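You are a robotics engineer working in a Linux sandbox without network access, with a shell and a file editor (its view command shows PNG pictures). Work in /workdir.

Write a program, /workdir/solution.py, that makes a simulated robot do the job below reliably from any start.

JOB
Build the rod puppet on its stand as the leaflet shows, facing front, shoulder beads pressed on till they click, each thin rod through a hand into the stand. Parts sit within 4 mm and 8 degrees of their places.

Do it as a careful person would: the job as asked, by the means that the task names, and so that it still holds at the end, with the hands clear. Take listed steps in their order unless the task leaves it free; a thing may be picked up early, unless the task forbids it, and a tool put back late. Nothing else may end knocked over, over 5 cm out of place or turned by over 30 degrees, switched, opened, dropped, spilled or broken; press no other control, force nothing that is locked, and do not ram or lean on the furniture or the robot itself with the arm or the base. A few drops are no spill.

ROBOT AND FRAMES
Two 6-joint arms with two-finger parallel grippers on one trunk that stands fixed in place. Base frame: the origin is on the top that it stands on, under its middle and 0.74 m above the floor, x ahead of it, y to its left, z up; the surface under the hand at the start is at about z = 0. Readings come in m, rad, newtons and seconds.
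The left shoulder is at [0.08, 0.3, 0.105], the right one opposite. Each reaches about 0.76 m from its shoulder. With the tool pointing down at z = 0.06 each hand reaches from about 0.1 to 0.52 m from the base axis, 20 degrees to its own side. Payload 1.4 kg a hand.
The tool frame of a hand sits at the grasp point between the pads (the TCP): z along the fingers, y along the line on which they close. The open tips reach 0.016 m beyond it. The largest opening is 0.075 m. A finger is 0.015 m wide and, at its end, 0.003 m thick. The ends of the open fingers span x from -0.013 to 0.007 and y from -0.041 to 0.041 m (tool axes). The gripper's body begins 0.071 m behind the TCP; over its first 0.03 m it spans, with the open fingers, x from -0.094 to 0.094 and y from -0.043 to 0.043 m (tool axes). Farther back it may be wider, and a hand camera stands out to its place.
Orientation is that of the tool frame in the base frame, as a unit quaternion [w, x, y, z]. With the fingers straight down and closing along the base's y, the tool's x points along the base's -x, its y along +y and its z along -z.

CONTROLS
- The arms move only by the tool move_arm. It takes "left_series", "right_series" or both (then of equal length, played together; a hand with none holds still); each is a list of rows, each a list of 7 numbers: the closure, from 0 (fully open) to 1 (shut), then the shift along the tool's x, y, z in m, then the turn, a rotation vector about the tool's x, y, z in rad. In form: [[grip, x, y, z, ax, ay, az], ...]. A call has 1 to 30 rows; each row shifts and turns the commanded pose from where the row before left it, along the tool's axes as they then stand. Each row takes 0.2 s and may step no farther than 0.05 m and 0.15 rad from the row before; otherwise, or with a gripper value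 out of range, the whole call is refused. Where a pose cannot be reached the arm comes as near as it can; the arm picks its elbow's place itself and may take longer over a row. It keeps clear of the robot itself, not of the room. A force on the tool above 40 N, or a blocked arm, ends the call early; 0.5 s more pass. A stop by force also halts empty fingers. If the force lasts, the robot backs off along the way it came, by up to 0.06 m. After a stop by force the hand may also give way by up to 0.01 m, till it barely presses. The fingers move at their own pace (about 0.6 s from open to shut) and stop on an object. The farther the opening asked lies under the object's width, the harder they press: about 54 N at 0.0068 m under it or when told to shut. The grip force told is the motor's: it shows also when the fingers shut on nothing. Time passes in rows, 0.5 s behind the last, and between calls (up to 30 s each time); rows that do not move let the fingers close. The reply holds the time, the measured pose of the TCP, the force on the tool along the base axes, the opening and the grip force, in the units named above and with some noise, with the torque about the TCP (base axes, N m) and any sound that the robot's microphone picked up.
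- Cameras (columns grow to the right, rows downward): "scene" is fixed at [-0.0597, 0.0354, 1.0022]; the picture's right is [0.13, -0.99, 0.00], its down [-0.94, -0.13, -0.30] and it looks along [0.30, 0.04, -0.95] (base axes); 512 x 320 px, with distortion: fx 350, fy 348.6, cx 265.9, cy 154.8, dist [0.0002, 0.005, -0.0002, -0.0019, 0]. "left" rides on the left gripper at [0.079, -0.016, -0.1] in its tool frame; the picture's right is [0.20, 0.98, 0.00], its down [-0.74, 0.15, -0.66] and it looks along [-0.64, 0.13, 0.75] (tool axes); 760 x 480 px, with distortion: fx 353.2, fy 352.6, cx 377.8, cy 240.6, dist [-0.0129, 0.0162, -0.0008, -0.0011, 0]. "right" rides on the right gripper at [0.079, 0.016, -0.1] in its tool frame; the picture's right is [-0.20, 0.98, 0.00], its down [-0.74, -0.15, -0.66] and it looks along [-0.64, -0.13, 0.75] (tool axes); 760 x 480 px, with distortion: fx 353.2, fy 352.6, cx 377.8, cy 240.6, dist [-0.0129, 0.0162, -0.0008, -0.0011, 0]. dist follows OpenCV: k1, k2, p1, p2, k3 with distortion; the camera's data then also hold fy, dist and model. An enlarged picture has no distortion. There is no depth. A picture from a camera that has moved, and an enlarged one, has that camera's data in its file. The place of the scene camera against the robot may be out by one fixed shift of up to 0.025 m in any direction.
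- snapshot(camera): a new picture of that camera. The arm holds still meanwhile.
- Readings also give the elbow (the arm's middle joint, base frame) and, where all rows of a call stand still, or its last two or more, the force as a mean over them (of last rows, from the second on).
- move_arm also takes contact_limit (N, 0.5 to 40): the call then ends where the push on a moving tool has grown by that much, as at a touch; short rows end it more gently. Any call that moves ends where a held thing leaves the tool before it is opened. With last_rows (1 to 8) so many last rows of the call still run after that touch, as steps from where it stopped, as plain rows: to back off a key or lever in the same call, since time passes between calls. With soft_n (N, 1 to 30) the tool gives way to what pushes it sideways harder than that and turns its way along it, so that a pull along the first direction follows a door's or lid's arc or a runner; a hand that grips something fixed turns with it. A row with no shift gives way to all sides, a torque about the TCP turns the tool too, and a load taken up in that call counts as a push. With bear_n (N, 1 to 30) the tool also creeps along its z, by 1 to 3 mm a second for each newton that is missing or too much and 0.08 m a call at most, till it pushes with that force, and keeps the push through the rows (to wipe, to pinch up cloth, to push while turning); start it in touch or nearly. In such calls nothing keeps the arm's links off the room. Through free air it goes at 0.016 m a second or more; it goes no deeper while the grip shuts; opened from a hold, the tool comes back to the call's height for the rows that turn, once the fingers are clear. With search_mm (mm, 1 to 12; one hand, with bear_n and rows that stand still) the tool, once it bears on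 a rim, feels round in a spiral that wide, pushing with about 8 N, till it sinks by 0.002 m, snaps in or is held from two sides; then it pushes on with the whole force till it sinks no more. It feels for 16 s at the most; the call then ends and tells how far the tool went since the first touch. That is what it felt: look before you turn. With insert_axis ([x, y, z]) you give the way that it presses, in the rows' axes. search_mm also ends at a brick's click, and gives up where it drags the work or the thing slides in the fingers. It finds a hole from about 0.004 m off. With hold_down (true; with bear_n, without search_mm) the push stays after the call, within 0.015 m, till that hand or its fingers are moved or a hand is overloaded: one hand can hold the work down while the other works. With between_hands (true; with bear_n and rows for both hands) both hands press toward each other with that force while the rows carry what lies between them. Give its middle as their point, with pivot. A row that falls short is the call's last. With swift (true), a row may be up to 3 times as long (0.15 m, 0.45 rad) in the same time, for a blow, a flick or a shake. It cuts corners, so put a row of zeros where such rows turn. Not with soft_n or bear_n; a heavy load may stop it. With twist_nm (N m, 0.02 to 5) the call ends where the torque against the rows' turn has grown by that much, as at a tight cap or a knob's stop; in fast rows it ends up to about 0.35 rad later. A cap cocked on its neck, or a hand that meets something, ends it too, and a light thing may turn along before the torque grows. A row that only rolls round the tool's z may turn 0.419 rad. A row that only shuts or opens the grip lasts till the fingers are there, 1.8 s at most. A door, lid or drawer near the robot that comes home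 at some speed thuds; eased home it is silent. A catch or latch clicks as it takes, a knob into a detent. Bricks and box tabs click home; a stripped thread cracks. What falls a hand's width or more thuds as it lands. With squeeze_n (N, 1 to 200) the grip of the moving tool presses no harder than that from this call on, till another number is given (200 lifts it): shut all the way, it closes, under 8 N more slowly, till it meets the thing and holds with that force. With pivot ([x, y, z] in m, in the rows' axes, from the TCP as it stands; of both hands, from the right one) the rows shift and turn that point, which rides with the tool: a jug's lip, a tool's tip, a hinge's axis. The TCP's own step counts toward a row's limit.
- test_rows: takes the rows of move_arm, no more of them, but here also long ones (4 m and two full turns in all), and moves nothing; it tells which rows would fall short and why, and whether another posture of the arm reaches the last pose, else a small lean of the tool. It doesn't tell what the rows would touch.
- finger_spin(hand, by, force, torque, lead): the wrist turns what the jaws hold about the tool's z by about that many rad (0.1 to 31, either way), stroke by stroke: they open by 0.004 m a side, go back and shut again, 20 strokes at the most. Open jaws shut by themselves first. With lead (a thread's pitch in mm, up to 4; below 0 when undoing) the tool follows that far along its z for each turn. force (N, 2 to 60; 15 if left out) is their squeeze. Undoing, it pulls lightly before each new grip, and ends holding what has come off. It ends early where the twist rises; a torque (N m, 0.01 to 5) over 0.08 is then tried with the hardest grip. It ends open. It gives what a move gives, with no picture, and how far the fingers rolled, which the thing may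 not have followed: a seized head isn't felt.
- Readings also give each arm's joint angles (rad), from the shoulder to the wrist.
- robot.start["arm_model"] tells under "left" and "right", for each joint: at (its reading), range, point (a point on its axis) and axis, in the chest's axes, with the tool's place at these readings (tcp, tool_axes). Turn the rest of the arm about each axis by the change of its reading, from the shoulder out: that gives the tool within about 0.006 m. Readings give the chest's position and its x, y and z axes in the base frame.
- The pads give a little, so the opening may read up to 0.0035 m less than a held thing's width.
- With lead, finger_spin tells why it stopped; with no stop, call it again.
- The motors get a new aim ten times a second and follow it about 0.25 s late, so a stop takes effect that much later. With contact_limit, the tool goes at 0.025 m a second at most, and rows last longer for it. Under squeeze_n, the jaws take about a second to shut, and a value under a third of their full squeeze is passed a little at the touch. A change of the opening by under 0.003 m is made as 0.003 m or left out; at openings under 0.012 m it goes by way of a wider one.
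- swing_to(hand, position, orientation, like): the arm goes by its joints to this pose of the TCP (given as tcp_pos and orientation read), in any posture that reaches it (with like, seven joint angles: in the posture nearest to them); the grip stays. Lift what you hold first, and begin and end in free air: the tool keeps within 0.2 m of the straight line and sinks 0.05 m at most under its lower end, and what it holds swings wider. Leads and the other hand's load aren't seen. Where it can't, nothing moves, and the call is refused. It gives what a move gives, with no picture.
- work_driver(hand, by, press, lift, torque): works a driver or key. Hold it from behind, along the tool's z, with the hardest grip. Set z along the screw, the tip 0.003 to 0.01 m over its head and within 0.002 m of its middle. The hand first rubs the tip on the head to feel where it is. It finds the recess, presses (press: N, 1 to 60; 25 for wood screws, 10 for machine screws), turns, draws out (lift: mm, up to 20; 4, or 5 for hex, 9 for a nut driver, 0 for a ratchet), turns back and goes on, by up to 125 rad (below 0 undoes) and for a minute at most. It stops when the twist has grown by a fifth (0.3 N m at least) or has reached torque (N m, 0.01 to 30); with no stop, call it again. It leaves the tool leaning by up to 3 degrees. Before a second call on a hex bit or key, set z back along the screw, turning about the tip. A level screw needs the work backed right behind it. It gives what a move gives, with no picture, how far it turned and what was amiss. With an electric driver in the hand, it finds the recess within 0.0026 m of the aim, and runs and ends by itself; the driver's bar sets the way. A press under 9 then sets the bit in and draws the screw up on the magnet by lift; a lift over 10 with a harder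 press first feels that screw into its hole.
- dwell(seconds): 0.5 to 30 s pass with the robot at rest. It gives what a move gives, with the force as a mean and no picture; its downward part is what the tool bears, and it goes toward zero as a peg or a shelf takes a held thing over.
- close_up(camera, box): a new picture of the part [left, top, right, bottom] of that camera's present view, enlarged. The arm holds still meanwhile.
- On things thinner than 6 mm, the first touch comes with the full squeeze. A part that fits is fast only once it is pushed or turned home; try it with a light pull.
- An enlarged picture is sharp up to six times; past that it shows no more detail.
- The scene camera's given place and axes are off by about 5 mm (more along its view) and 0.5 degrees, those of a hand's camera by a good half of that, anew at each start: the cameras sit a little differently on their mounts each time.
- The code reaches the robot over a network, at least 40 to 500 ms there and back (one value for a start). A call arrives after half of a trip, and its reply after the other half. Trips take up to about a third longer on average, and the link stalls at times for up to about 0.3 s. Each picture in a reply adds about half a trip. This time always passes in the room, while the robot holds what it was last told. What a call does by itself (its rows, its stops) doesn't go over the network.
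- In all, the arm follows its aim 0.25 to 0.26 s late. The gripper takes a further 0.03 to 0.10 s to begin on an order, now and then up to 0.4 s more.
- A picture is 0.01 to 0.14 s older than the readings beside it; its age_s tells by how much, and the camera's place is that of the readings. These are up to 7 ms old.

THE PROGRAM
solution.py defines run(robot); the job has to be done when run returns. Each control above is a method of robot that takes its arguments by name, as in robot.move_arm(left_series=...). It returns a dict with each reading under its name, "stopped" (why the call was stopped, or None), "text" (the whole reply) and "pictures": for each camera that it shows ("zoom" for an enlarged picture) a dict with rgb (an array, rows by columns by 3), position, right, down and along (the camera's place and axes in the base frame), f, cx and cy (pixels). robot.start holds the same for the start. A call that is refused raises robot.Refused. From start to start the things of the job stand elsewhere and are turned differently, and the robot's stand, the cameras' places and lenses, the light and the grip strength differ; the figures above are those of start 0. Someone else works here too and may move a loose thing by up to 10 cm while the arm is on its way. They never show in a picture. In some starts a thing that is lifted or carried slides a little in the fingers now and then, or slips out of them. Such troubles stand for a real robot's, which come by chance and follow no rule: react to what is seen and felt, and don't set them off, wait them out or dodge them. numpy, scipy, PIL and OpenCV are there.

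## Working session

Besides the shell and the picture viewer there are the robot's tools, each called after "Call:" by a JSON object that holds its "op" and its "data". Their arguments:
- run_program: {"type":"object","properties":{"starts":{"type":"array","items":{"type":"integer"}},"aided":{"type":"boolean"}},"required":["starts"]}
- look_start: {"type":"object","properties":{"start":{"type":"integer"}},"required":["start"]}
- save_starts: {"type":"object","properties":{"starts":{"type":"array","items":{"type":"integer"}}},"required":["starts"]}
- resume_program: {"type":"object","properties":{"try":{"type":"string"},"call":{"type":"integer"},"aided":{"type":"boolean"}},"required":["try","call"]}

Start 0 reads:
t: 0.0
left_tcp_pos: [0.3973, 0.294, 0.1197]
left_orientation: [-0.003, -0.002, 1.0, -0.005]
left_contact_force: [0.5, -1.3, -0.3]
left_ft_torque: [-0.03, 0.02, -0.02]
left_opening: 0.0752
left_gripper_force: 0.1
left_joint angles: [0.01, 0.433, 0.0, 1.318, 1.396, 1.56, 0.014]
left_elbow: [0.1908, 0.2992, 0.3449]
right_tcp_pos: [0.3975, -0.2949, 0.1259]
right_orientation: [-0.003, 0.003, 1.0, 0.005]
right_contact_force: [-0.2, 0.5, -0.3]
right_ft_torque: [0.01, 0.01, 0.01]
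right_opening: 0.0752
right_gripper_force: 0.1
right_joint angles: [0.009, 0.436, 0.0, 1.288, 1.422, 1.56, 0.016]
right_elbow: [0.1919, -0.2991, 0.344]
chest position: [-0.0001, -0.0, 0.105]
chest axes: [[1.0, 0.0, 0.0], [0.0, 1.0, 0.0], [0.0, 0.0, 1.0]]
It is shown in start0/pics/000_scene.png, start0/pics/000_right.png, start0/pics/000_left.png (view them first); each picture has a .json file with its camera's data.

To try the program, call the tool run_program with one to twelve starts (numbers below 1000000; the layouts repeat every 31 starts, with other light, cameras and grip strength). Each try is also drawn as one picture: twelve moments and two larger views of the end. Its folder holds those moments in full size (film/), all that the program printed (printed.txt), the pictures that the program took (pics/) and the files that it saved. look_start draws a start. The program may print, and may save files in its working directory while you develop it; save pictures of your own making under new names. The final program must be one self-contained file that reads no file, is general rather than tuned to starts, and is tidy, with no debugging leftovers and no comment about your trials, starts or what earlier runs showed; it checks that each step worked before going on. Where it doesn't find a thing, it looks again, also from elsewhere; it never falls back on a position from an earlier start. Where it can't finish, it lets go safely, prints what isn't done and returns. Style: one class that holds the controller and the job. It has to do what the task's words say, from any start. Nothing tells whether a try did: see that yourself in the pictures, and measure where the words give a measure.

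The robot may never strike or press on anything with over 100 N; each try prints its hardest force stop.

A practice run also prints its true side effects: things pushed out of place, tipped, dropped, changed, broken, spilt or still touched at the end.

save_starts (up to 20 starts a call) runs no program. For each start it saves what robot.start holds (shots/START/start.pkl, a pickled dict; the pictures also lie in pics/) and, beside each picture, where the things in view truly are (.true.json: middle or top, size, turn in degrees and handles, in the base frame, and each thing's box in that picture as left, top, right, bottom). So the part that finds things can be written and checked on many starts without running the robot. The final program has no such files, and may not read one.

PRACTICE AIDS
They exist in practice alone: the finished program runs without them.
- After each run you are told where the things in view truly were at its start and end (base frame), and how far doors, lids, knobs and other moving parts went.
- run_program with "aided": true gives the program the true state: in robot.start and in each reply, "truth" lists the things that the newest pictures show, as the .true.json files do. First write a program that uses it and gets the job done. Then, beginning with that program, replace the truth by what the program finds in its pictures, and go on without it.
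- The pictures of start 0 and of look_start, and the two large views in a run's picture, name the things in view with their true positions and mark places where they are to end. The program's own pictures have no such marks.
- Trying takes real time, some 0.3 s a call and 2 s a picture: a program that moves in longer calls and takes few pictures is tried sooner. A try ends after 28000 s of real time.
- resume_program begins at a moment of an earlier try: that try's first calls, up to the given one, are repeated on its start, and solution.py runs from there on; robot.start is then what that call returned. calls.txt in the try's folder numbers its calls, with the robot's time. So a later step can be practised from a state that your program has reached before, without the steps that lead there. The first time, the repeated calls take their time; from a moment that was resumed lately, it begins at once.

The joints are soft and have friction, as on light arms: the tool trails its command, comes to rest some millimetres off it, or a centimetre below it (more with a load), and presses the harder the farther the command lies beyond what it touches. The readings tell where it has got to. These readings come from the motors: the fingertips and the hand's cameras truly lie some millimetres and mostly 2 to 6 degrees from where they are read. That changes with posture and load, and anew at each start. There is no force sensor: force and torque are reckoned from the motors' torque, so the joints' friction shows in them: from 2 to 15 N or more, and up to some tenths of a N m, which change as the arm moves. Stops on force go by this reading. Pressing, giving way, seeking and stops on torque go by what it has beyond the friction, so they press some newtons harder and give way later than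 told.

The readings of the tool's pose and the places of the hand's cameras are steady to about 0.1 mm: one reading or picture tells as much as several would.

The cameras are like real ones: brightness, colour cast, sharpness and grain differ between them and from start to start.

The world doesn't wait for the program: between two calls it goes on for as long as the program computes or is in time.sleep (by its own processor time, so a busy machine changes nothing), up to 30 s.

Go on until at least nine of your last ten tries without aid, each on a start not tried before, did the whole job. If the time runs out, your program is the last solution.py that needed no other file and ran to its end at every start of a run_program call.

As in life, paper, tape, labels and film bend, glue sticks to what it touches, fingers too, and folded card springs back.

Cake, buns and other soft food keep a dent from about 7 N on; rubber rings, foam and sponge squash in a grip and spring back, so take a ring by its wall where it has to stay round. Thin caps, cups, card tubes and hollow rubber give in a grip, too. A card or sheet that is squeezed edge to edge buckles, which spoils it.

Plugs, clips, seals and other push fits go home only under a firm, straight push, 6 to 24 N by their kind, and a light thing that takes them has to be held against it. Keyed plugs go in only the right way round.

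```bash
cd /workdir; ls -laR . | head -50; cat start0/pics/*.json; nproc; free -g; python3 -V
```

```text
.:
total 16
drwxr-xr-x  4 agent agent 4096 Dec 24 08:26 .
drwxr-xr-x 22 root  root  4096 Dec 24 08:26 ..
drwxr-xr-x  2 agent agent 4096 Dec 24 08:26 pics
drwxr-xr-x  3 agent agent 4096 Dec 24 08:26 start0

./pics:
total 8
drwxr-xr-x 2 agent agent 4096 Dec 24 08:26 .
drwxr-xr-x 4 agent agent 4096 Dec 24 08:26 ..

./start0:
total 12
drwxr-xr-x 3 agent agent 4096 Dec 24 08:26 .
drwxr-xr-x 4 agent agent 4096 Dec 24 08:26 ..
drwxr-xr-x 2 agent agent 4096 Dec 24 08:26 pics

./start0/pics:
total 1104
drwxr-xr-x 2 agent agent   4096 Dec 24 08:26 .
drwxr-xr-x 3 agent agent   4096 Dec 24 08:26 ..
-rw-r--r-- 1 agent agent    277 Jan  1  1970 000_left.json
-rw-r--r-- 1 agent agent 405097 Jan  1  1970 000_left.png
-rw-r--r-- 1 agent agent    278 Jan  1  1970 000_right.json
-rw-r--r-- 1 agent agent 428026 Jan  1  1970 000_right.png
-rw-r--r-- 1 agent agent    276 Jan  1  1970 000_scene.json
-rw-r--r-- 1 agent agent 271040 Jan  1  1970 000_scene.png
{"position": [0.32, 0.2788, 0.2211], "right": [-0.2076, 0.9782, -0.0097], "down": [0.7425, 0.1641, 0.6495], "along": [0.6368, 0.1277, -0.7603], "f": 353.2, "cx": 377.8, "cy": 240.6, "fy": 352.6, "dist": [-0.0129, 0.0162, -0.0008, -0.0011, 0], "model": "radial", "age_s": 0.021}{"position": [0.3195, -0.28, 0.2267], "right": [0.2092, 0.9779, 0.0085], "down": [0.7418, -0.1644, 0.6501], "along": [0.6372, -0.1297, -0.7597], "f": 353.2, "cx": 377.8, "cy": 240.6, "fy": 352.6, "dist": [-0.0129, 0.0162, -0.0008, -0.0011, 0], "model": "radial", "age_s": 0.027}{"position": [-0.0597, 0.0354, 1.0022], "right": [0.1333, -0.9911, 0.0], "down": [-0.9439, -0.127, -0.3049], "along": [0.3021, 0.0406, -0.9524], "f": 350.0, "cx": 265.9, "cy": 154.8, "fy": 348.6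, "dist": [0.0002, 0.005, -0.0002, -0.0019, 0], "model": "radial", "age_s": 0.021}2
               total        used        free      shared  buff/cache   available
Mem:               3           0           3           0           0           3
Swap:              0           0           0
Python 3.13.15
```

View /workdir/start0/pics/000_scene.png

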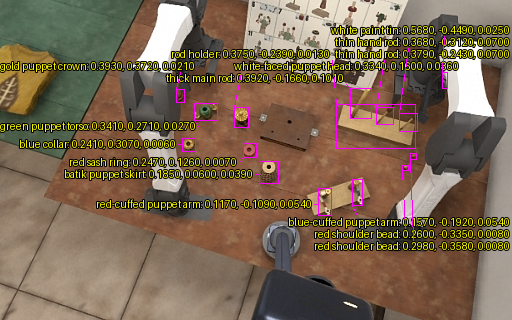

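View /workdir/start0/pics/000_right.png

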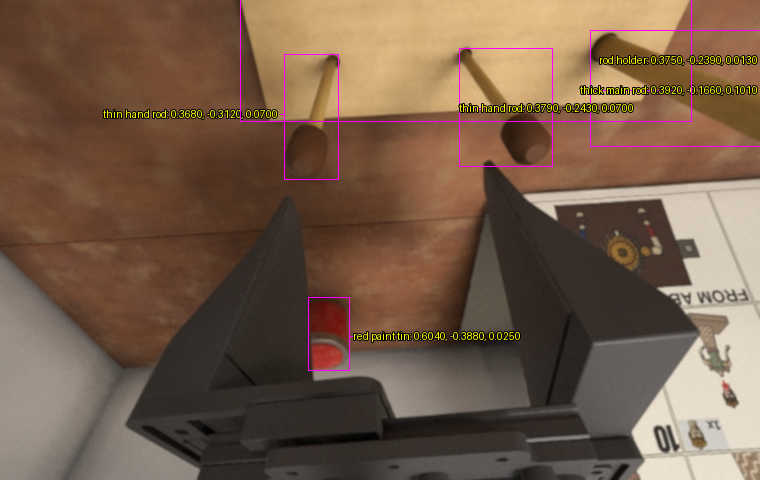

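View /workdir/start0/pics/000_left.png

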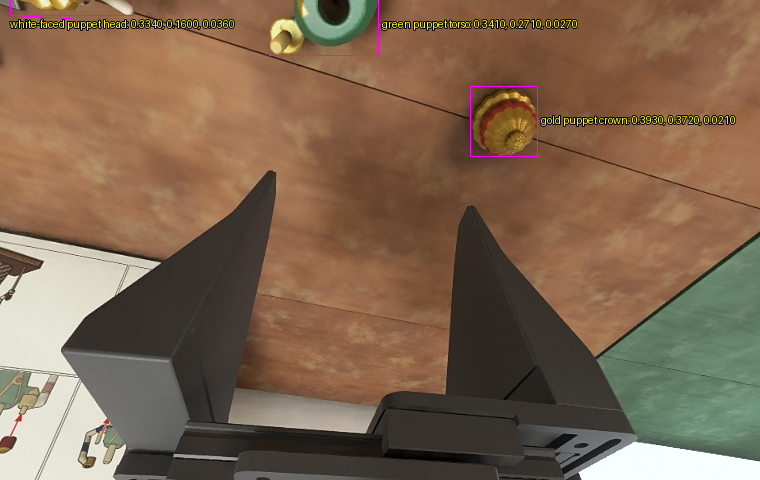

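Call:
{"op": "save_starts", "data": {"starts": [0,1,2,3,4,5,6,7,8,9,10,11,12,13,14,15]}}

```text
shots/0: start.pkl, pics/000_scene.true.json, pics/000_right.true.json, pics/000_left.true.json
shots/1: start.pkl, pics/000_scene.true.json, pics/000_right.true.json, pics/000_left.true.json
shots/2: start.pkl, pics/000_scene.true.json, pics/000_right.true.json, pics/000_left.true.json
shots/3: start.pkl, pics/000_scene.true.json, pics/000_right.true.json, pics/000_left.true.json
shots/4: start.pkl, pics/000_scene.true.json, pics/000_right.true.json, pics/000_left.true.json
shots/5: start.pkl, pics/000_scene.true.json, pics/000_right.true.json, pics/000_left.true.json
shots/6: start.pkl, pics/000_scene.true.json, pics/000_right.true.json, pics/000_left.true.json
shots/7: start.pkl, pics/000_scene.true.json, pics/000_right.true.json, pics/000_left.true.json
shots/8: start.pkl, pics/000_scene.true.json, pics/000_right.true.json, pics/000_left.true.json
shots/9: start.pkl, pics/000_scene.true.json, pics/000_right.true.json, pics/000_left.true.json
shots/10: start.pkl, pics/000_scene.true.json, pics/000_right.true.json, pics/000_left.true.json
shots/11: start.pkl, pics/000_scene.true.json, pics/000_right.true.json, pics/000_left.true.json
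shots/12: start.pkl, pics/000_scene.true.json, pics/000_right.true.json, pics/000_left.true.json
shots/13: start.pkl, pics/000_scene.true.json, pics/000_right.true.json, pics/000_left.true.json
shots/14: start.pkl, pics/000_scene.true.json, pics/000_right.true.json, pics/000_left.true.json
start 15: the simulator could not run this start; take another
```

```bash
cd /workdir; cat > solution.py <<'E'
import numpy as np, pickle
def run(robot):
    print({k:v for k,v in robot.start.items() if k not in('pictures',)})
    print(dir(robot))
    for box in [[210,0,380,106],[210,0,295,53],[295,0,380,53],[210,40,295,93],[295,40,380,93],[245,100,330,153],[170,85,255,138],[220,135,305,188],[295,170,380,223],[335,95,420,148],[365,135,450,188]]:
        r=robot.close_up(camera='scene',box=box)
        print({k:v for k,v in r['pictures']['zoom'].items() if k!='rgb'}, r['pictures']['zoom']['rgb'].shape)
    print(r['text'])
E
```

```text
(no output)
```

Call:
{"op": "run_program", "data": {"starts": [0], "aided": true}}

```text
start 0: the program ran to its end; ended at 1 s after 11 calls; force stops 0; side effects: none; picture: runs/002_start0/film.png
truly, at the start (base frame, m): thick main rod middle [0.392, -0.166, 0.101], turned -99.0 degrees; batik puppet skirt middle [0.185, 0.06, 0.039], turned -83.0 degrees; red sash ring middle [0.247, 0.126, 0.007], turned 142.0 degrees; green puppet torso middle [0.341, 0.271, 0.027], turned -53.0 degrees; blue collar middle [0.241, 0.307, 0.006], turned -45.0 degrees; white-faced puppet head middle [0.334, 0.16, 0.036], turned 126.0 degrees; gold puppet crown middle [0.393, 0.372, 0.021], turned 37.0 degrees; red-cuffed puppet arm middle [0.117, -0.109, 0.054], turned -64.0 degrees; thin hand rod middle [0.379, -0.243, 0.07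], turned -99.0 degrees; blue-cuffed puppet arm middle [0.157, -0.192, 0.054], turned -64.0 degrees; thin hand rod middle [0.368, -0.312, 0.07], turned -99.0 degrees; red shoulder bead middle [0.26, -0.335, 0.008], turned -99.0 degrees; red shoulder bead middle [0.298, -0.358, 0.008], turned 131.0 degrees; rod holder middle [0.375, -0.239, 0.013], turned -99.0 degrees; red paint tin middle [0.604, -0.388, 0.025], turned -99.0 degrees; white paint tin middle [0.568, -0.449, 0.025], turned -59.0 degrees
truly, at the end (base frame, m): thick main rod middle [0.392, -0.166, 0.101], turned -99.0 degrees; batik puppet skirt middle [0.185, 0.06, 0.039], turned -83.0 degrees; red sash ring middle [0.247, 0.126, 0.007], turned 142.0 degrees; green puppet torso middle [0.341, 0.271, 0.027], turned -53.0 degrees; blue collar middle [0.241, 0.307, 0.006], turned -45.0 degrees; white-faced puppet head middle [0.334, 0.16, 0.036], turned 126.0 degrees; gold puppet crown middle [0.393, 0.372, 0.021], turned 37.0 degrees; red-cuffed puppet arm middle [0.117, -0.109, 0.054], turned -64.0 degrees; thin hand rod middle [0.379, -0.243, 0.07], turned -99.0 degrees; blue-cuffed puppet arm middle [0.157, -0.192, 0.054], turned -64.0 degrees; thin hand rod middle [0.368, -0.312, 0.07], turned -99.0 degrees; red shoulder bead middle [0.26, -0.335, 0.008], turned -99.0 degrees; red shoulder bead middle [0.298, -0.358, 0.008], turned 131.0 degrees; rod holder middle [0.375, -0.239, 0.013], turned -99.0 degrees; red paint tin middle [0.604, -0.388, 0.025], turned -99.0 degrees; white paint tin middle [0.568, -0.449, 0.025], turned -59.0 degrees
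3, -0.9911,  0.    ]), 'down': array([-0.9439, -0.127 , -0.3049]), 'along': array([ 0.3021,  0.0406, -0.9524]), 'f': 2102.3, 'cx': 335.5, 'cy': 933.3, 'age_s': 0.038} (320, 512, 3)
{'position': array([-0.0597,  0.0354,  1.0022]), 'right': array([ 0.1333, -0.9911,  0.    ]), 'down': array([-0.9439, -0.127 , -0.3049]), 'along': array([ 0.3021,  0.0406, -0.9524]), 'f': 2102.3, 'cx': -175.3, 'cy': 933.8, 'age_s': 0.028} (320, 512, 3)
{'position': array([-0.0597,  0.0354,  1.0022]), 'right': array([ 0.1333, -0.9911,  0.    ]), 'down': array([-0.9439, -0.127 , -0.3049]), 'along': array([ 0.3021,  0.0406, -0.9524]), 'f': 2102.3, 'cx': 336.1, 'cy': 692.5, 'age_s': 0.028} (320, 512, 3)
{'position': array([-0.0597,  0.0354,  1.0022]), 'right': array([ 0.1333, -0.9911,  0.    ]), 'down': array([-0.9439, -0.127 , -0.3049]), 'along': array([ 0.3021,  0.0406, -0.9524]), 'f': 2102.3, 'cx': -174.7, 'cy': 692.5, 'age_s': 0.028} (320, 512, 3)
{'position': array([-0.0597,  0.0354,  1.0022]), 'right': array([ 0.1333, -0.9911,  0.    ]), 'down': array([-0.9439, -0.127 , -0.3049]), 'along': array([ 0.3021,  0.0406, -0.9524]), 'f': 2105.2, 'cx': 125.7, 'cy': 330.9, 'age_s': 0.051} (320, 512, 3)
{'position': array([-0.0597,  0.0354,  1.0022]), 'right': array([ 0.1333, -0.9911,  0.    ]), 'down': array([-0.9439, -0.127 , -0.3049]), 'along': array([ 0.3021,  0.0406, -0.9524]), 'f': 2105.6, 'cx': 576.4, 'cy': 421.2, 'age_s': 0.028} (320, 512, 3)
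{'position': array([-0.0597,  0.0354,  1.0022]), 'right': array([ 0.1333, -0.9911,  0.    ]), 'down': array([-0.9439, -0.127 , -0.3049]), 'along': array([ 0.3021,  0.0406, -0.9524]), 'f': 2102.3, 'cx': 276.2, 'cy': 119.6, 'age_s': 0.028} (320, 512, 3)
{'position': array([-0.0597,  0.0354,  1.0022]), 'right': array([ 0.1333, -0.9911,  0.    ]), 'down': array([-0.9439, -0.127 , -0.3049]), 'along': array([ 0.3021,  0.0406, -0.9524]), 'f': 2102.3, 'cx': -174.7, 'cy': -91.8, 'age_s': 0.051} (320, 512, 3)
{'position': array([-0.0597,  0.0354,  1.0022]), 'right': array([ 0.1333, -0.9911,  0.    ]), 'down': array([-0.9439, -0.127 , -0.3049]), 'along': array([ 0.3021,  0.0406, -0.9524]), 'f': 2101.0, 'cx': -415.5, 'cy': 360.9, 'age_s': 0.041} (320, 512, 3)
{'position': array([-0.0597,  0.0354,  1.0022]), 'right': array([ 0.1333, -0.9911,  0.    ]), 'down': array([-0.9439, -0.127 , -0.3049]), 'along': array([ 0.3021,  0.0406, -0.9524]), 'f': 2099.0, 'cx': -595.1, 'cy': 119.4, 'age_s': 0.041} (320, 512, 3)
6.00 times; it has an f, cx and cy of its own
```

```bash
cd /workdir; ls -R runs | head -60; head -c 9000 runs/002_start0/printed.txt; echo; cat shots/0/pics/000_scene.true.json
```

```text
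runs:
002_start0

runs/002_start0:
calls.txt
film
film.png
pics
printed.txt
solution.py

runs/002_start0/film:
00_0s.png
01_0s.png
02_0s.png
03_0s.png
04_0s.png
05_0s.png
06_1s.png
07_1s.png
08_1s.png
09_1s.png
10_1s.png
11_1s.png

runs/002_start0/pics:
000_left.json
000_left.png
000_right.json
000_right.png
000_scene.json
000_scene.png
001_zoom.json
001_zoom.png
002_zoom.json
002_zoom.png
003_zoom.json
003_zoom.png
004_zoom.json
004_zoom.png
005_zoom.json
005_zoom.png
006_zoom.json
006_zoom.png
007_zoom.json
007_zoom.png
008_zoom.json
008_zoom.png
009_zoom.json
009_zoom.png
010_zoom.json
010_zoom.png
011_zoom.json
011_zoom.png
{'stopped': None, 'text': 't: 0.0\nleft_tcp_pos: [0.3973, 0.294, 0.1197]\nleft_orientation: [-0.003, -0.002, 1.0, -0.005]\nleft_contact_force: [0.5, -1.3, -0.3]\nleft_ft_torque: [-0.03, 0.02, -0.02]\nleft_opening: 0.0752\nleft_gripper_force: 0.1\nleft_joint angles: [0.01, 0.433, 0.0, 1.318, 1.396, 1.56, 0.014]\nleft_elbow: [0.1908, 0.2992, 0.3449]\nright_tcp_pos: [0.3975, -0.2949, 0.1259]\nright_orientation: [-0.003, 0.003, 1.0, 0.005]\nright_contact_force: [-0.2, 0.5, -0.3]\nright_ft_torque: [0.01, 0.01, 0.01]\nright_opening: 0.0752\nright_gripper_force: 0.1\nright_joint angles: [0.009, 0.436, 0.0, 1.288, 1.422, 1.56, 0.016]\nright_elbow: [0.1919, -0.2991, 0.344]\nchest position: [-0.0001, -0.0, 0.105]\nchest axes: [[1.0, 0.0, 0.0], [0.0, 1.0, 0.0], [0.0, 0.0, 1.0]]', 't': 0.0, 'left_tcp_pos': [0.3973, 0.294, 0.1197], 'left_orientation': [-0.003, -0.002, 1.0, -0.005], 'left_contact_force': [0.5, -1.3, -0.3], 'left_ft_torque': [-0.03, 0.02, -0.02], 'left_opening': 0.0752, 'left_gripper_force': 0.1, 'left_joint angles': [0.01, 0.433, 0.0, 1.318, 1.396, 1.56, 0.014], 'left_elbow': [0.1908, 0.2992, 0.3449], 'right_tcp_pos': [0.3975, -0.2949, 0.1259],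 'right_orientation': [-0.003, 0.003, 1.0, 0.005], 'right_contact_force': [-0.2, 0.5, -0.3], 'right_ft_torque': [0.01, 0.01, 0.01], 'right_opening': 0.0752, 'right_gripper_force': 0.1, 'right_joint angles': [0.009, 0.436, 0.0, 1.288, 1.422, 1.56, 0.016], 'right_elbow': [0.1919, -0.2991, 0.344], 'chest position': [-0.0001, -0.0, 0.105], 'chest axes': [[1.0, 0.0, 0.0], [0.0, 1.0, 0.0], [0.0, 0.0, 1.0]], 'truth': [{'name': 'thick main rod', 'centre': [0.392, -0.166, 0.101], 'size': [0.012, 0.012, 0.19], 'yaw': -99.0, 'tilt': 0, 'foot_top_z': [0.006, 0.196]}, {'name': 'batik puppet skirt', 'centre': [0.185, 0.06, 0.039], 'size': [0.056, 0.056, 0.078], 'yaw': -83.0, 'tilt': 0, 'foot_top_z': [0.0, 0.078]}, {'name': 'red sash ring', 'centre': [0.247, 0.126, 0.007], 'size': [0.04, 0.04, 0.014], 'yaw': 142.0, 'tilt': 0, 'foot_top_z': [0.0, 0.014]}, {'name': 'green puppet torso', 'centre': [0.341, 0.271, 0.027], 'size': [0.074, 0.031, 0.053], 'yaw': -53.0, 'tilt': 0, 'foot_top_z': [0.0, 0.053]}, {'name': 'blue collar', 'centre': [0.241, 0.307, 0.006], 'size': [0.036, 0.036, 0.012], 'yaw': -45.0, 'tilt': 0, 'foot_top_z': [0.0, 0.012]}, {'name': 'white-faced puppet head', 'centre': [0.334, 0.16, 0.036], 'size': [0.043, 0.063, 0.072], 'yaw': 126.0, 'tilt': 0, 'foot_top_z': [0.0, 0.072]}, {'name': 'gold puppet crown', 'centre': [0.393, 0.372, 0.021], 'size': [0.038, 0.038, 0.042], 'yaw': 37.0, 'tilt': 0, 'foot_top_z': [0.0, 0.042]}, {'name': 'red-cuffed puppet arm', 'centre': [0.117, -0.109, 0.054], 'size': [0.03, 0.06, 0.06], 'yaw': -64.0, 'tilt': 3, 'foot_top_z': [0.023, 0.086]}, {'name': 'thin hand rod', 'centre': [0.379, -0.243, 0.07], 'size': [0.012, 0.012, 0.128], 'yaw': -99.0, 'tilt': 3, 'foot_top_z': [0.006, 0.134]}, {'name': 'blue-cuffed puppet arm', 'centre': [0.157, -0.192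, 0.054], 'size': [0.03, 0.06, 0.06], 'yaw': -64.0, 'tilt': 3, 'foot_top_z': [0.023, 0.086]}, {'name': 'thin hand rod', 'centre': [0.368, -0.312, 0.07], 'size': [0.012, 0.012, 0.128], 'yaw': -99.0, 'tilt': 3, 'foot_top_z': [0.006, 0.134]}, {'name': 'red shoulder bead', 'centre': [0.26, -0.335, 0.008], 'size': [0.014, 0.014, 0.015], 'yaw': -99.0, 'tilt': 0, 'foot_top_z': [0.0, 0.015]}, {'name': 'red shoulder bead', 'centre': [0.298, -0.358, 0.008], 'size': [0.014, 0.014, 0.015], 'yaw': 131.0, 'tilt': 0, 'foot_top_z': [0.0, 0.015]}, {'name': 'rod holder', 'centre': [0.375, -0.239, 0.013], 'size': [0.22, 0.07, 0.026], 'yaw': -99.0, 'tilt': 0, 'foot_top_z': [0.0, 0.026]}, {'name': 'red paint tin', 'centre': [0.604, -0.388, 0.025], 'size': [0.054, 0.054, 0.05], 'yaw': -99.0, 'tilt': 0, 'foot_top_z': [0.0, 0.05]}, {'name': 'white paint tin', 'centre': [0.568, -0.449, 0.025], 'size': [0.054, 0.054, 0.05], 'yaw': -59.0, 'tilt': 0, 'foot_top_z': [0.0, 0.05]}], 'arm_model': {'left': {'at': [0.01047, 0.43371, 0.0, 1.31755, 1.39661, 1.5598, 0.01431], 'range': [[-2.58309, 3.01942], [-1.53589, 2.05949], [0.0, 0.0], [0.03491, 3.05433], [-1.53589, 1.53589], [0.03491, 3.10669], [-2.05949, 2.05949]], 'point': [[0.06, 0.3, -0.0409], [0.08, 0.2998, 0.0], [0.08, 0.2998, 0.0], [0.1909, 0.2986, 0.2396], [0.4427, 0.296, 0.2547], [0.4817, 0.2956, 0.1804], [0.442, 0.2956, 0.1454]], 'axis': [[0.0, 0.0, -1.0], [0.0104, 0.9999, 0.0], [0.0, 0.0, 0.0], [0.0104, 0.9999, 0.0], [0.0104, 0.9999, 0.0], [0.9999, -0.0104, -0.0062], [0.0063, 0.011, 0.9999]], 'slides': [False, False, False, False, False, False, False], 'tcp': [0.3972, 0.294, 0.0146], 'tool_axes': [[-1.0, -0.0038, 0.0064], [-0.0039, 0.9999, -0.0109], [-0.0063, -0.011, -0.9999]]}, 'right': {'at': [0.00803, 0.43703, 0.0, 1.28788, 1.42262, 1.56032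, 0.01518], 'range': [[-2.58309, 3.01942], [-1.53589, 2.05949], [0.0, 0.0], [0.03491, 3.05433], [-1.53589, 1.53589], [0.03491, 3.10669], [-2.05949, 2.05949]], 'point': [[0.06, -0.3, -0.0409], [0.08, -0.2998, 0.0], [0.08, -0.2998, 0.0], [0.1917, -0.2989, 0.2392], [0.443, -0.2969, 0.2609], [0.4821, -0.2966, 0.1867], [0.4424, -0.2966, 0.1516]], 'axis': [[0.0, 0.0, 1.0], [-0.008, 1.0, 0.0], [0.0, 0.0, 0.0], [-0.008, 1.0, 0.0], [-0.008, 1.0, 0.0], [-1.0, -0.008, 0.006], [-0.0061, 0.0105, -0.9999]], 'slides': [False, False, False, False, False, False, False], 'tcp': [0.3976, -0.2949, 0.0209], 'tool_axes': [[-1.0, 0.0071, 0.0062], [0.0072, 0.9999, 0.0104], [-0.0061, 0.0105, -0.9999]]}}}
['Refused', '__class__', '__delattr__', '__dict__', '__dir__', '__doc__', '__eq__', '__firstlineno__', '__format__', '__ge__', '__getattr__', '__getattribute__', '__getstate__', '__gt__', '__hash__', '__init__', '__init_subclass__', '__le__', '__lt__', '__module__', '__ne__', '__new__', '__reduce__', '__reduce_ex__', '__repr__', '__setattr__', '__sizeof__', '__static_attributes__', '__str__', '__subclasshook__', '__weakref__', '_answer', '_n', 'start']
{'position': array([-0.0597,  0.0354,  1.0022]), 'right': array([ 0.1333, -0.9911,  0.    ]), 'down': array([-0.9439, -0.127 , -0.3049]), 'along': array([ 0.3021,  0.0406, -0.9524]), 'f': 1051.1, 'cx': 168.0, 'cy': 466.9, 'age_s': 0.048} (320, 512, 3)
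{'position': array([-0.0597,  0.0354,  1.0022]), 'right': array([ 0.1333, -0.9911,  0.    ]), 'down': array([-0.9439, -0.127 , -0.3049]), 'along': array([ 0.3021,  0.0406, -0.9524]), 'f': 2102.3, 'cx': 335.5, 'cy': 933.3, 'age_s': 0.038} (320, 512, 3)
{'position': array([-0.0597,  0.0354,  1.0022]), 'right': array([ 0.1333, -0.9911,  0.    ]), 'down': array([-0.9439, -0.127 , -0.3049]), 'along': array([ 0.3021,  0.0406, -0.9524]), 'f': 2102.3, 'cx': -175.3, 'cy': 933.8, 'age_s': 0.028} (320, 512, 3)
{'position': array([-0.0597,  0.0354,  1.0022]), 'right': array([ 0.1333, -0.9911,  0.    ]), 'down': array([-0.9439, -0.127 , -0.3049]), 'along': array([ 0.3021,  0.0406, -0.9524]), 'f': 2102.3, 'cx': 336.1, 'cy': 692.5, 'age_s': 0.028} (320, 512, 3)
{'position': array([-0.0597,  0.0354,  1.0022]), 'right': array([ 0.1333, -0.9911,  0.    ]), 'down': array([-0.9439, -0.127 , -0.3049]), 'along': array([ 0.3021,  0.0406, -0.9524]), 'f': 2102.3, 'cx': -174.7, 'cy': 692.5, 'age_s': 0.028} (320, 512, 3)
{'position': array([-0.0597,  0.0354,  1.0022]), 'right': array([ 0.1333, -0.9911,  0.    ]), 'down': array([-0.9439, -0.127 , -0.3049]), 'along': array([ 0.3021,  0.0406, -0.9524]), 'f': 2105.2, 'cx': 125.7, 'cy': 330.9, 'age_s': 0.051} (320, 512, 3)
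{'position': array([-0.0597,  0.0354,  1.0022]), 'right': array([ 0.1333, -0.9911,  0.    ]), 'down': array([-0.9439, -0.127 , -0.3049]), 'along': array([ 0.3021,  0.0406, -0.9524]), 'f': 2105.6, 'cx': 576.4, 'cy': 421.2, 'age_s': 0.028} (320, 512, 3)
{'position': array([-0.0597,  0.0354,  1.0022]), 'right': array([ 0.1333, -0.9911,  0.    ]), 'down': array([-0.9439, -0.127 , -0.3049]), 'along': array([ 0.3021,  0.0406, -0.9524]), 'f': 2102.3, 'cx': 276.2, 'cy': 119.6, 'age_s': 0.028} (320, 512, 3)
{'position': array([-0.0597,  0.0354,  1.0022]), 'right': array([ 0.1333, -0.9911,  0.    ]), 'down': array([-0.9439, -0.127 , -0.3049]), 'along': array([ 0.3021,  0.0406, -0.9524]), 'f': 2102.3, 'cx': -174.7, 'cy': -91.8, 'age_s': 0.051} (320, 512, 3)
{'position': array([-0.0597,  0.0354,  1.0022]), 'right': array([ 0.1333, -0.9911,  0.    ]), 'down': array([-0.9439, -0.127 , -0.3049]), 'along': array([ 0.3021,  0.0406, -0.9524]), 'f': 2101.0, 'cx': -415.5, 'cy': 360.9, 'age_s': 0.041} (320, 512, 3)
{'position': array([-0.0597,  0.0354,  1.0022]), 'right': array([ 0.1333, -0.9911,  0.    ]), 'down': array([-0.9439, -0.127 , -0.3049]), 'along': array([ 0.3021,  0.0406, -0.9524]), 'f': 2099.0, 'cx': -595.1, 'cy': 119.4, 'age_s': 0.041} (320, 512, 3)
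6.00 times; it has an f, cx and cy of its own

{"time_s": 0.0, "things": [{"name": "thick main rod", "centre": [0.392, -0.166, 0.101], "size": [0.012, 0.012, 0.19], "yaw": -99.0, "tilt": 0, "foot_top_z": [0.006, 0.196], "box": [350, 88, 371, 118]}, {"name": "batik puppet skirt", "centre": [0.185, 0.06, 0.039], "size": [0.056, 0.056, 0.078], "yaw": -83.0, "tilt": 0, "foot_top_z": [0.0, 0.078], "box": [259, 161, 278, 183]}, {"name": "red sash ring", "centre": [0.247, 0.126, 0.007], "size": [0.04, 0.04, 0.014], "yaw": 142.0, "tilt": 0, "foot_top_z": [0.0, 0.014], "box": [243, 143, 256, 157]}, {"name": "green puppet torso", "centre": [0.341, 0.271, 0.027], "size": [0.074, 0.031, 0.053], "yaw": -53.0, "tilt": 0, "foot_top_z": [0.0, 0.053], "box": [194, 103, 217, 120]}, {"name": "blue collar", "centre": [0.241, 0.307, 0.006], "size": [0.036, 0.036, 0.012], "yaw": -45.0, "tilt": 0, "foot_top_z": [0.0, 0.012], "box": [182, 138, 195, 151]}, {"name": "white-faced puppet head", "centre": [0.334, 0.16, 0.036], "size": [0.043, 0.063, 0.072], "yaw": 126.0, "tilt": 0, "foot_top_z": [0.0, 0.072], "box": [234, 107, 248, 127]}, {"name": "gold puppet crown", "centre": [0.393, 0.372, 0.021], "size": [0.038, 0.038, 0.042], "yaw": 37.0, "tilt": 0, "foot_top_z": [0.0, 0.042], "box": [176, 89, 184, 102]}, {"name": "red-cuffed puppet arm", "centre": [0.117, -0.109, 0.054], "size": [0.03, 0.06, 0.06], "yaw": -64.0, "tilt": 3, "foot_top_z": [0.023, 0.086], "box": [318, 188, 331, 215]}, {"name": "thin hand rod", "centre": [0.379, -0.243, 0.07], "size": [0.012, 0.012, 0.128], "yaw": -99.0, "tilt": 3, "foot_top_z": [0.006, 0.134], "box": [376, 107, 393, 124]}, {"name": "blue-cuffed puppet arm", "centre": [0.157, -0.192, 0.054], "size": [0.03, 0.06, 0.06], "yaw": -64.0, "tilt": 3, "foot_top_z": [0.023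, 0.086], "box": [352, 179, 362, 205]}, {"name": "thin hand rod", "centre": [0.368, -0.312, 0.07], "size": [0.012, 0.012, 0.128], "yaw": -99.0, "tilt": 3, "foot_top_z": [0.006, 0.134], "box": [399, 113, 417, 131]}, {"name": "red shoulder bead", "centre": [0.26, -0.335, 0.008], "size": [0.014, 0.014, 0.015], "yaw": -99.0, "tilt": 0, "foot_top_z": [0.0, 0.015], "box": [402, 165, 408, 170]}, {"name": "red shoulder bead", "centre": [0.298, -0.358, 0.008], "size": [0.014, 0.014, 0.015], "yaw": 131.0, "tilt": 0, "foot_top_z": [0.0, 0.015], "box": [410, 153, 416, 159]}, {"name": "rod holder", "centre": [0.375, -0.239, 0.013], "size": [0.22, 0.07, 0.026], "yaw": -99.0, "tilt": 0, "foot_top_z": [0.0, 0.026], "box": [336, 104, 415, 148]}, {"name": "red paint tin", "centre": [0.604, -0.388, 0.025], "size": [0.054, 0.054, 0.05], "yaw": -99.0, "tilt": 0, "foot_top_z": [0.0, 0.05]}, {"name": "white paint tin", "centre": [0.568, -0.449, 0.025], "size": [0.054, 0.054, 0.05], "yaw": -59.0, "tilt": 0, "foot_top_z": [0.0, 0.05], "box": [442, 72, 447, 88]}]}
```

View /workdir/runs/002_start0/film.png

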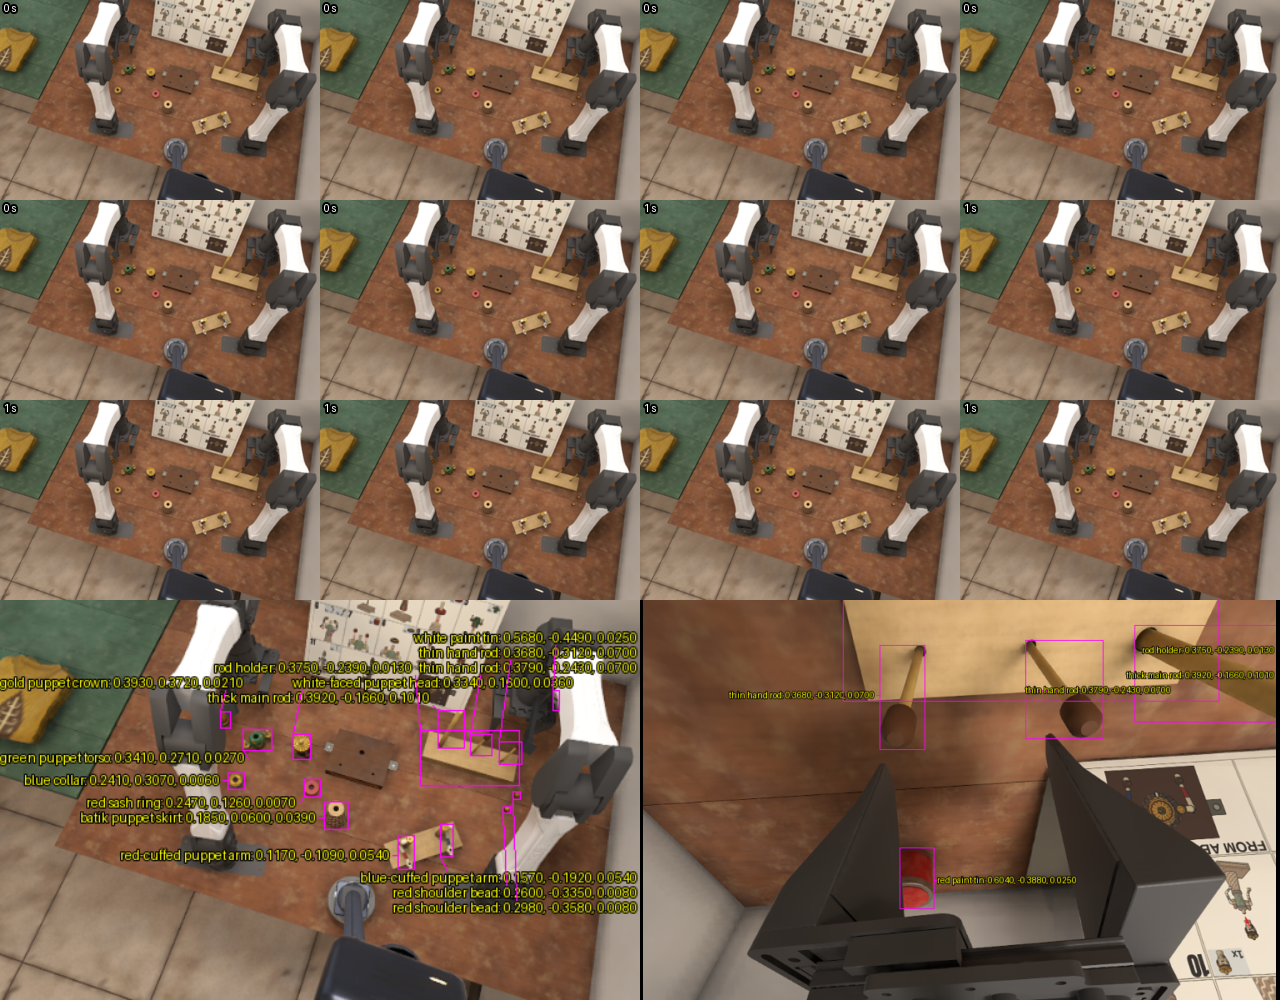

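```bash
cd /workdir; mkdir -p tools tmp; cat > tools/mont.py <<'E'
import sys
from PIL import Image
def mont(out,files,cols,scale=1.0):
    ims=[Image.open(f).convert('RGB') if isinstance(f,str) else Image.fromarray(f) for f in files]
    ims=[i.resize((int(i.width*scale),int(i.height*scale)),Image.LANCZOS) for i in ims]
    w=max(i.width for i in ims);h=max(i.height for i in ims)
    rows=(len(ims)+cols-1)//cols
    M=Image.new('RGB',(w*cols,h*rows))
    for k,i in enumerate(ims): M.paste(i,((k%cols)*w,(k//cols)*h))
    M.save(out)
if __name__=='__main__':
    mont(sys.argv[1],sys.argv[4:],int(sys.argv[2]),float(sys.argv[3]))
E
P=runs/002_start0/pics; python3 tools/mont.py tmp/a.png 2 1.5 $P/00[2-5]_zoom.png;  python3 tools/mont.py tmp/b.png 3 1.2 $P/00[6-9]_zoom.png $P/01?_zoom.png; python3 tools/mont.py tmp/c.png 3 1.2 shots/{1,2,3,4,5,6,7,8,9,10,11,12}/pics/000_scene.png
```

```text
(no output)
```

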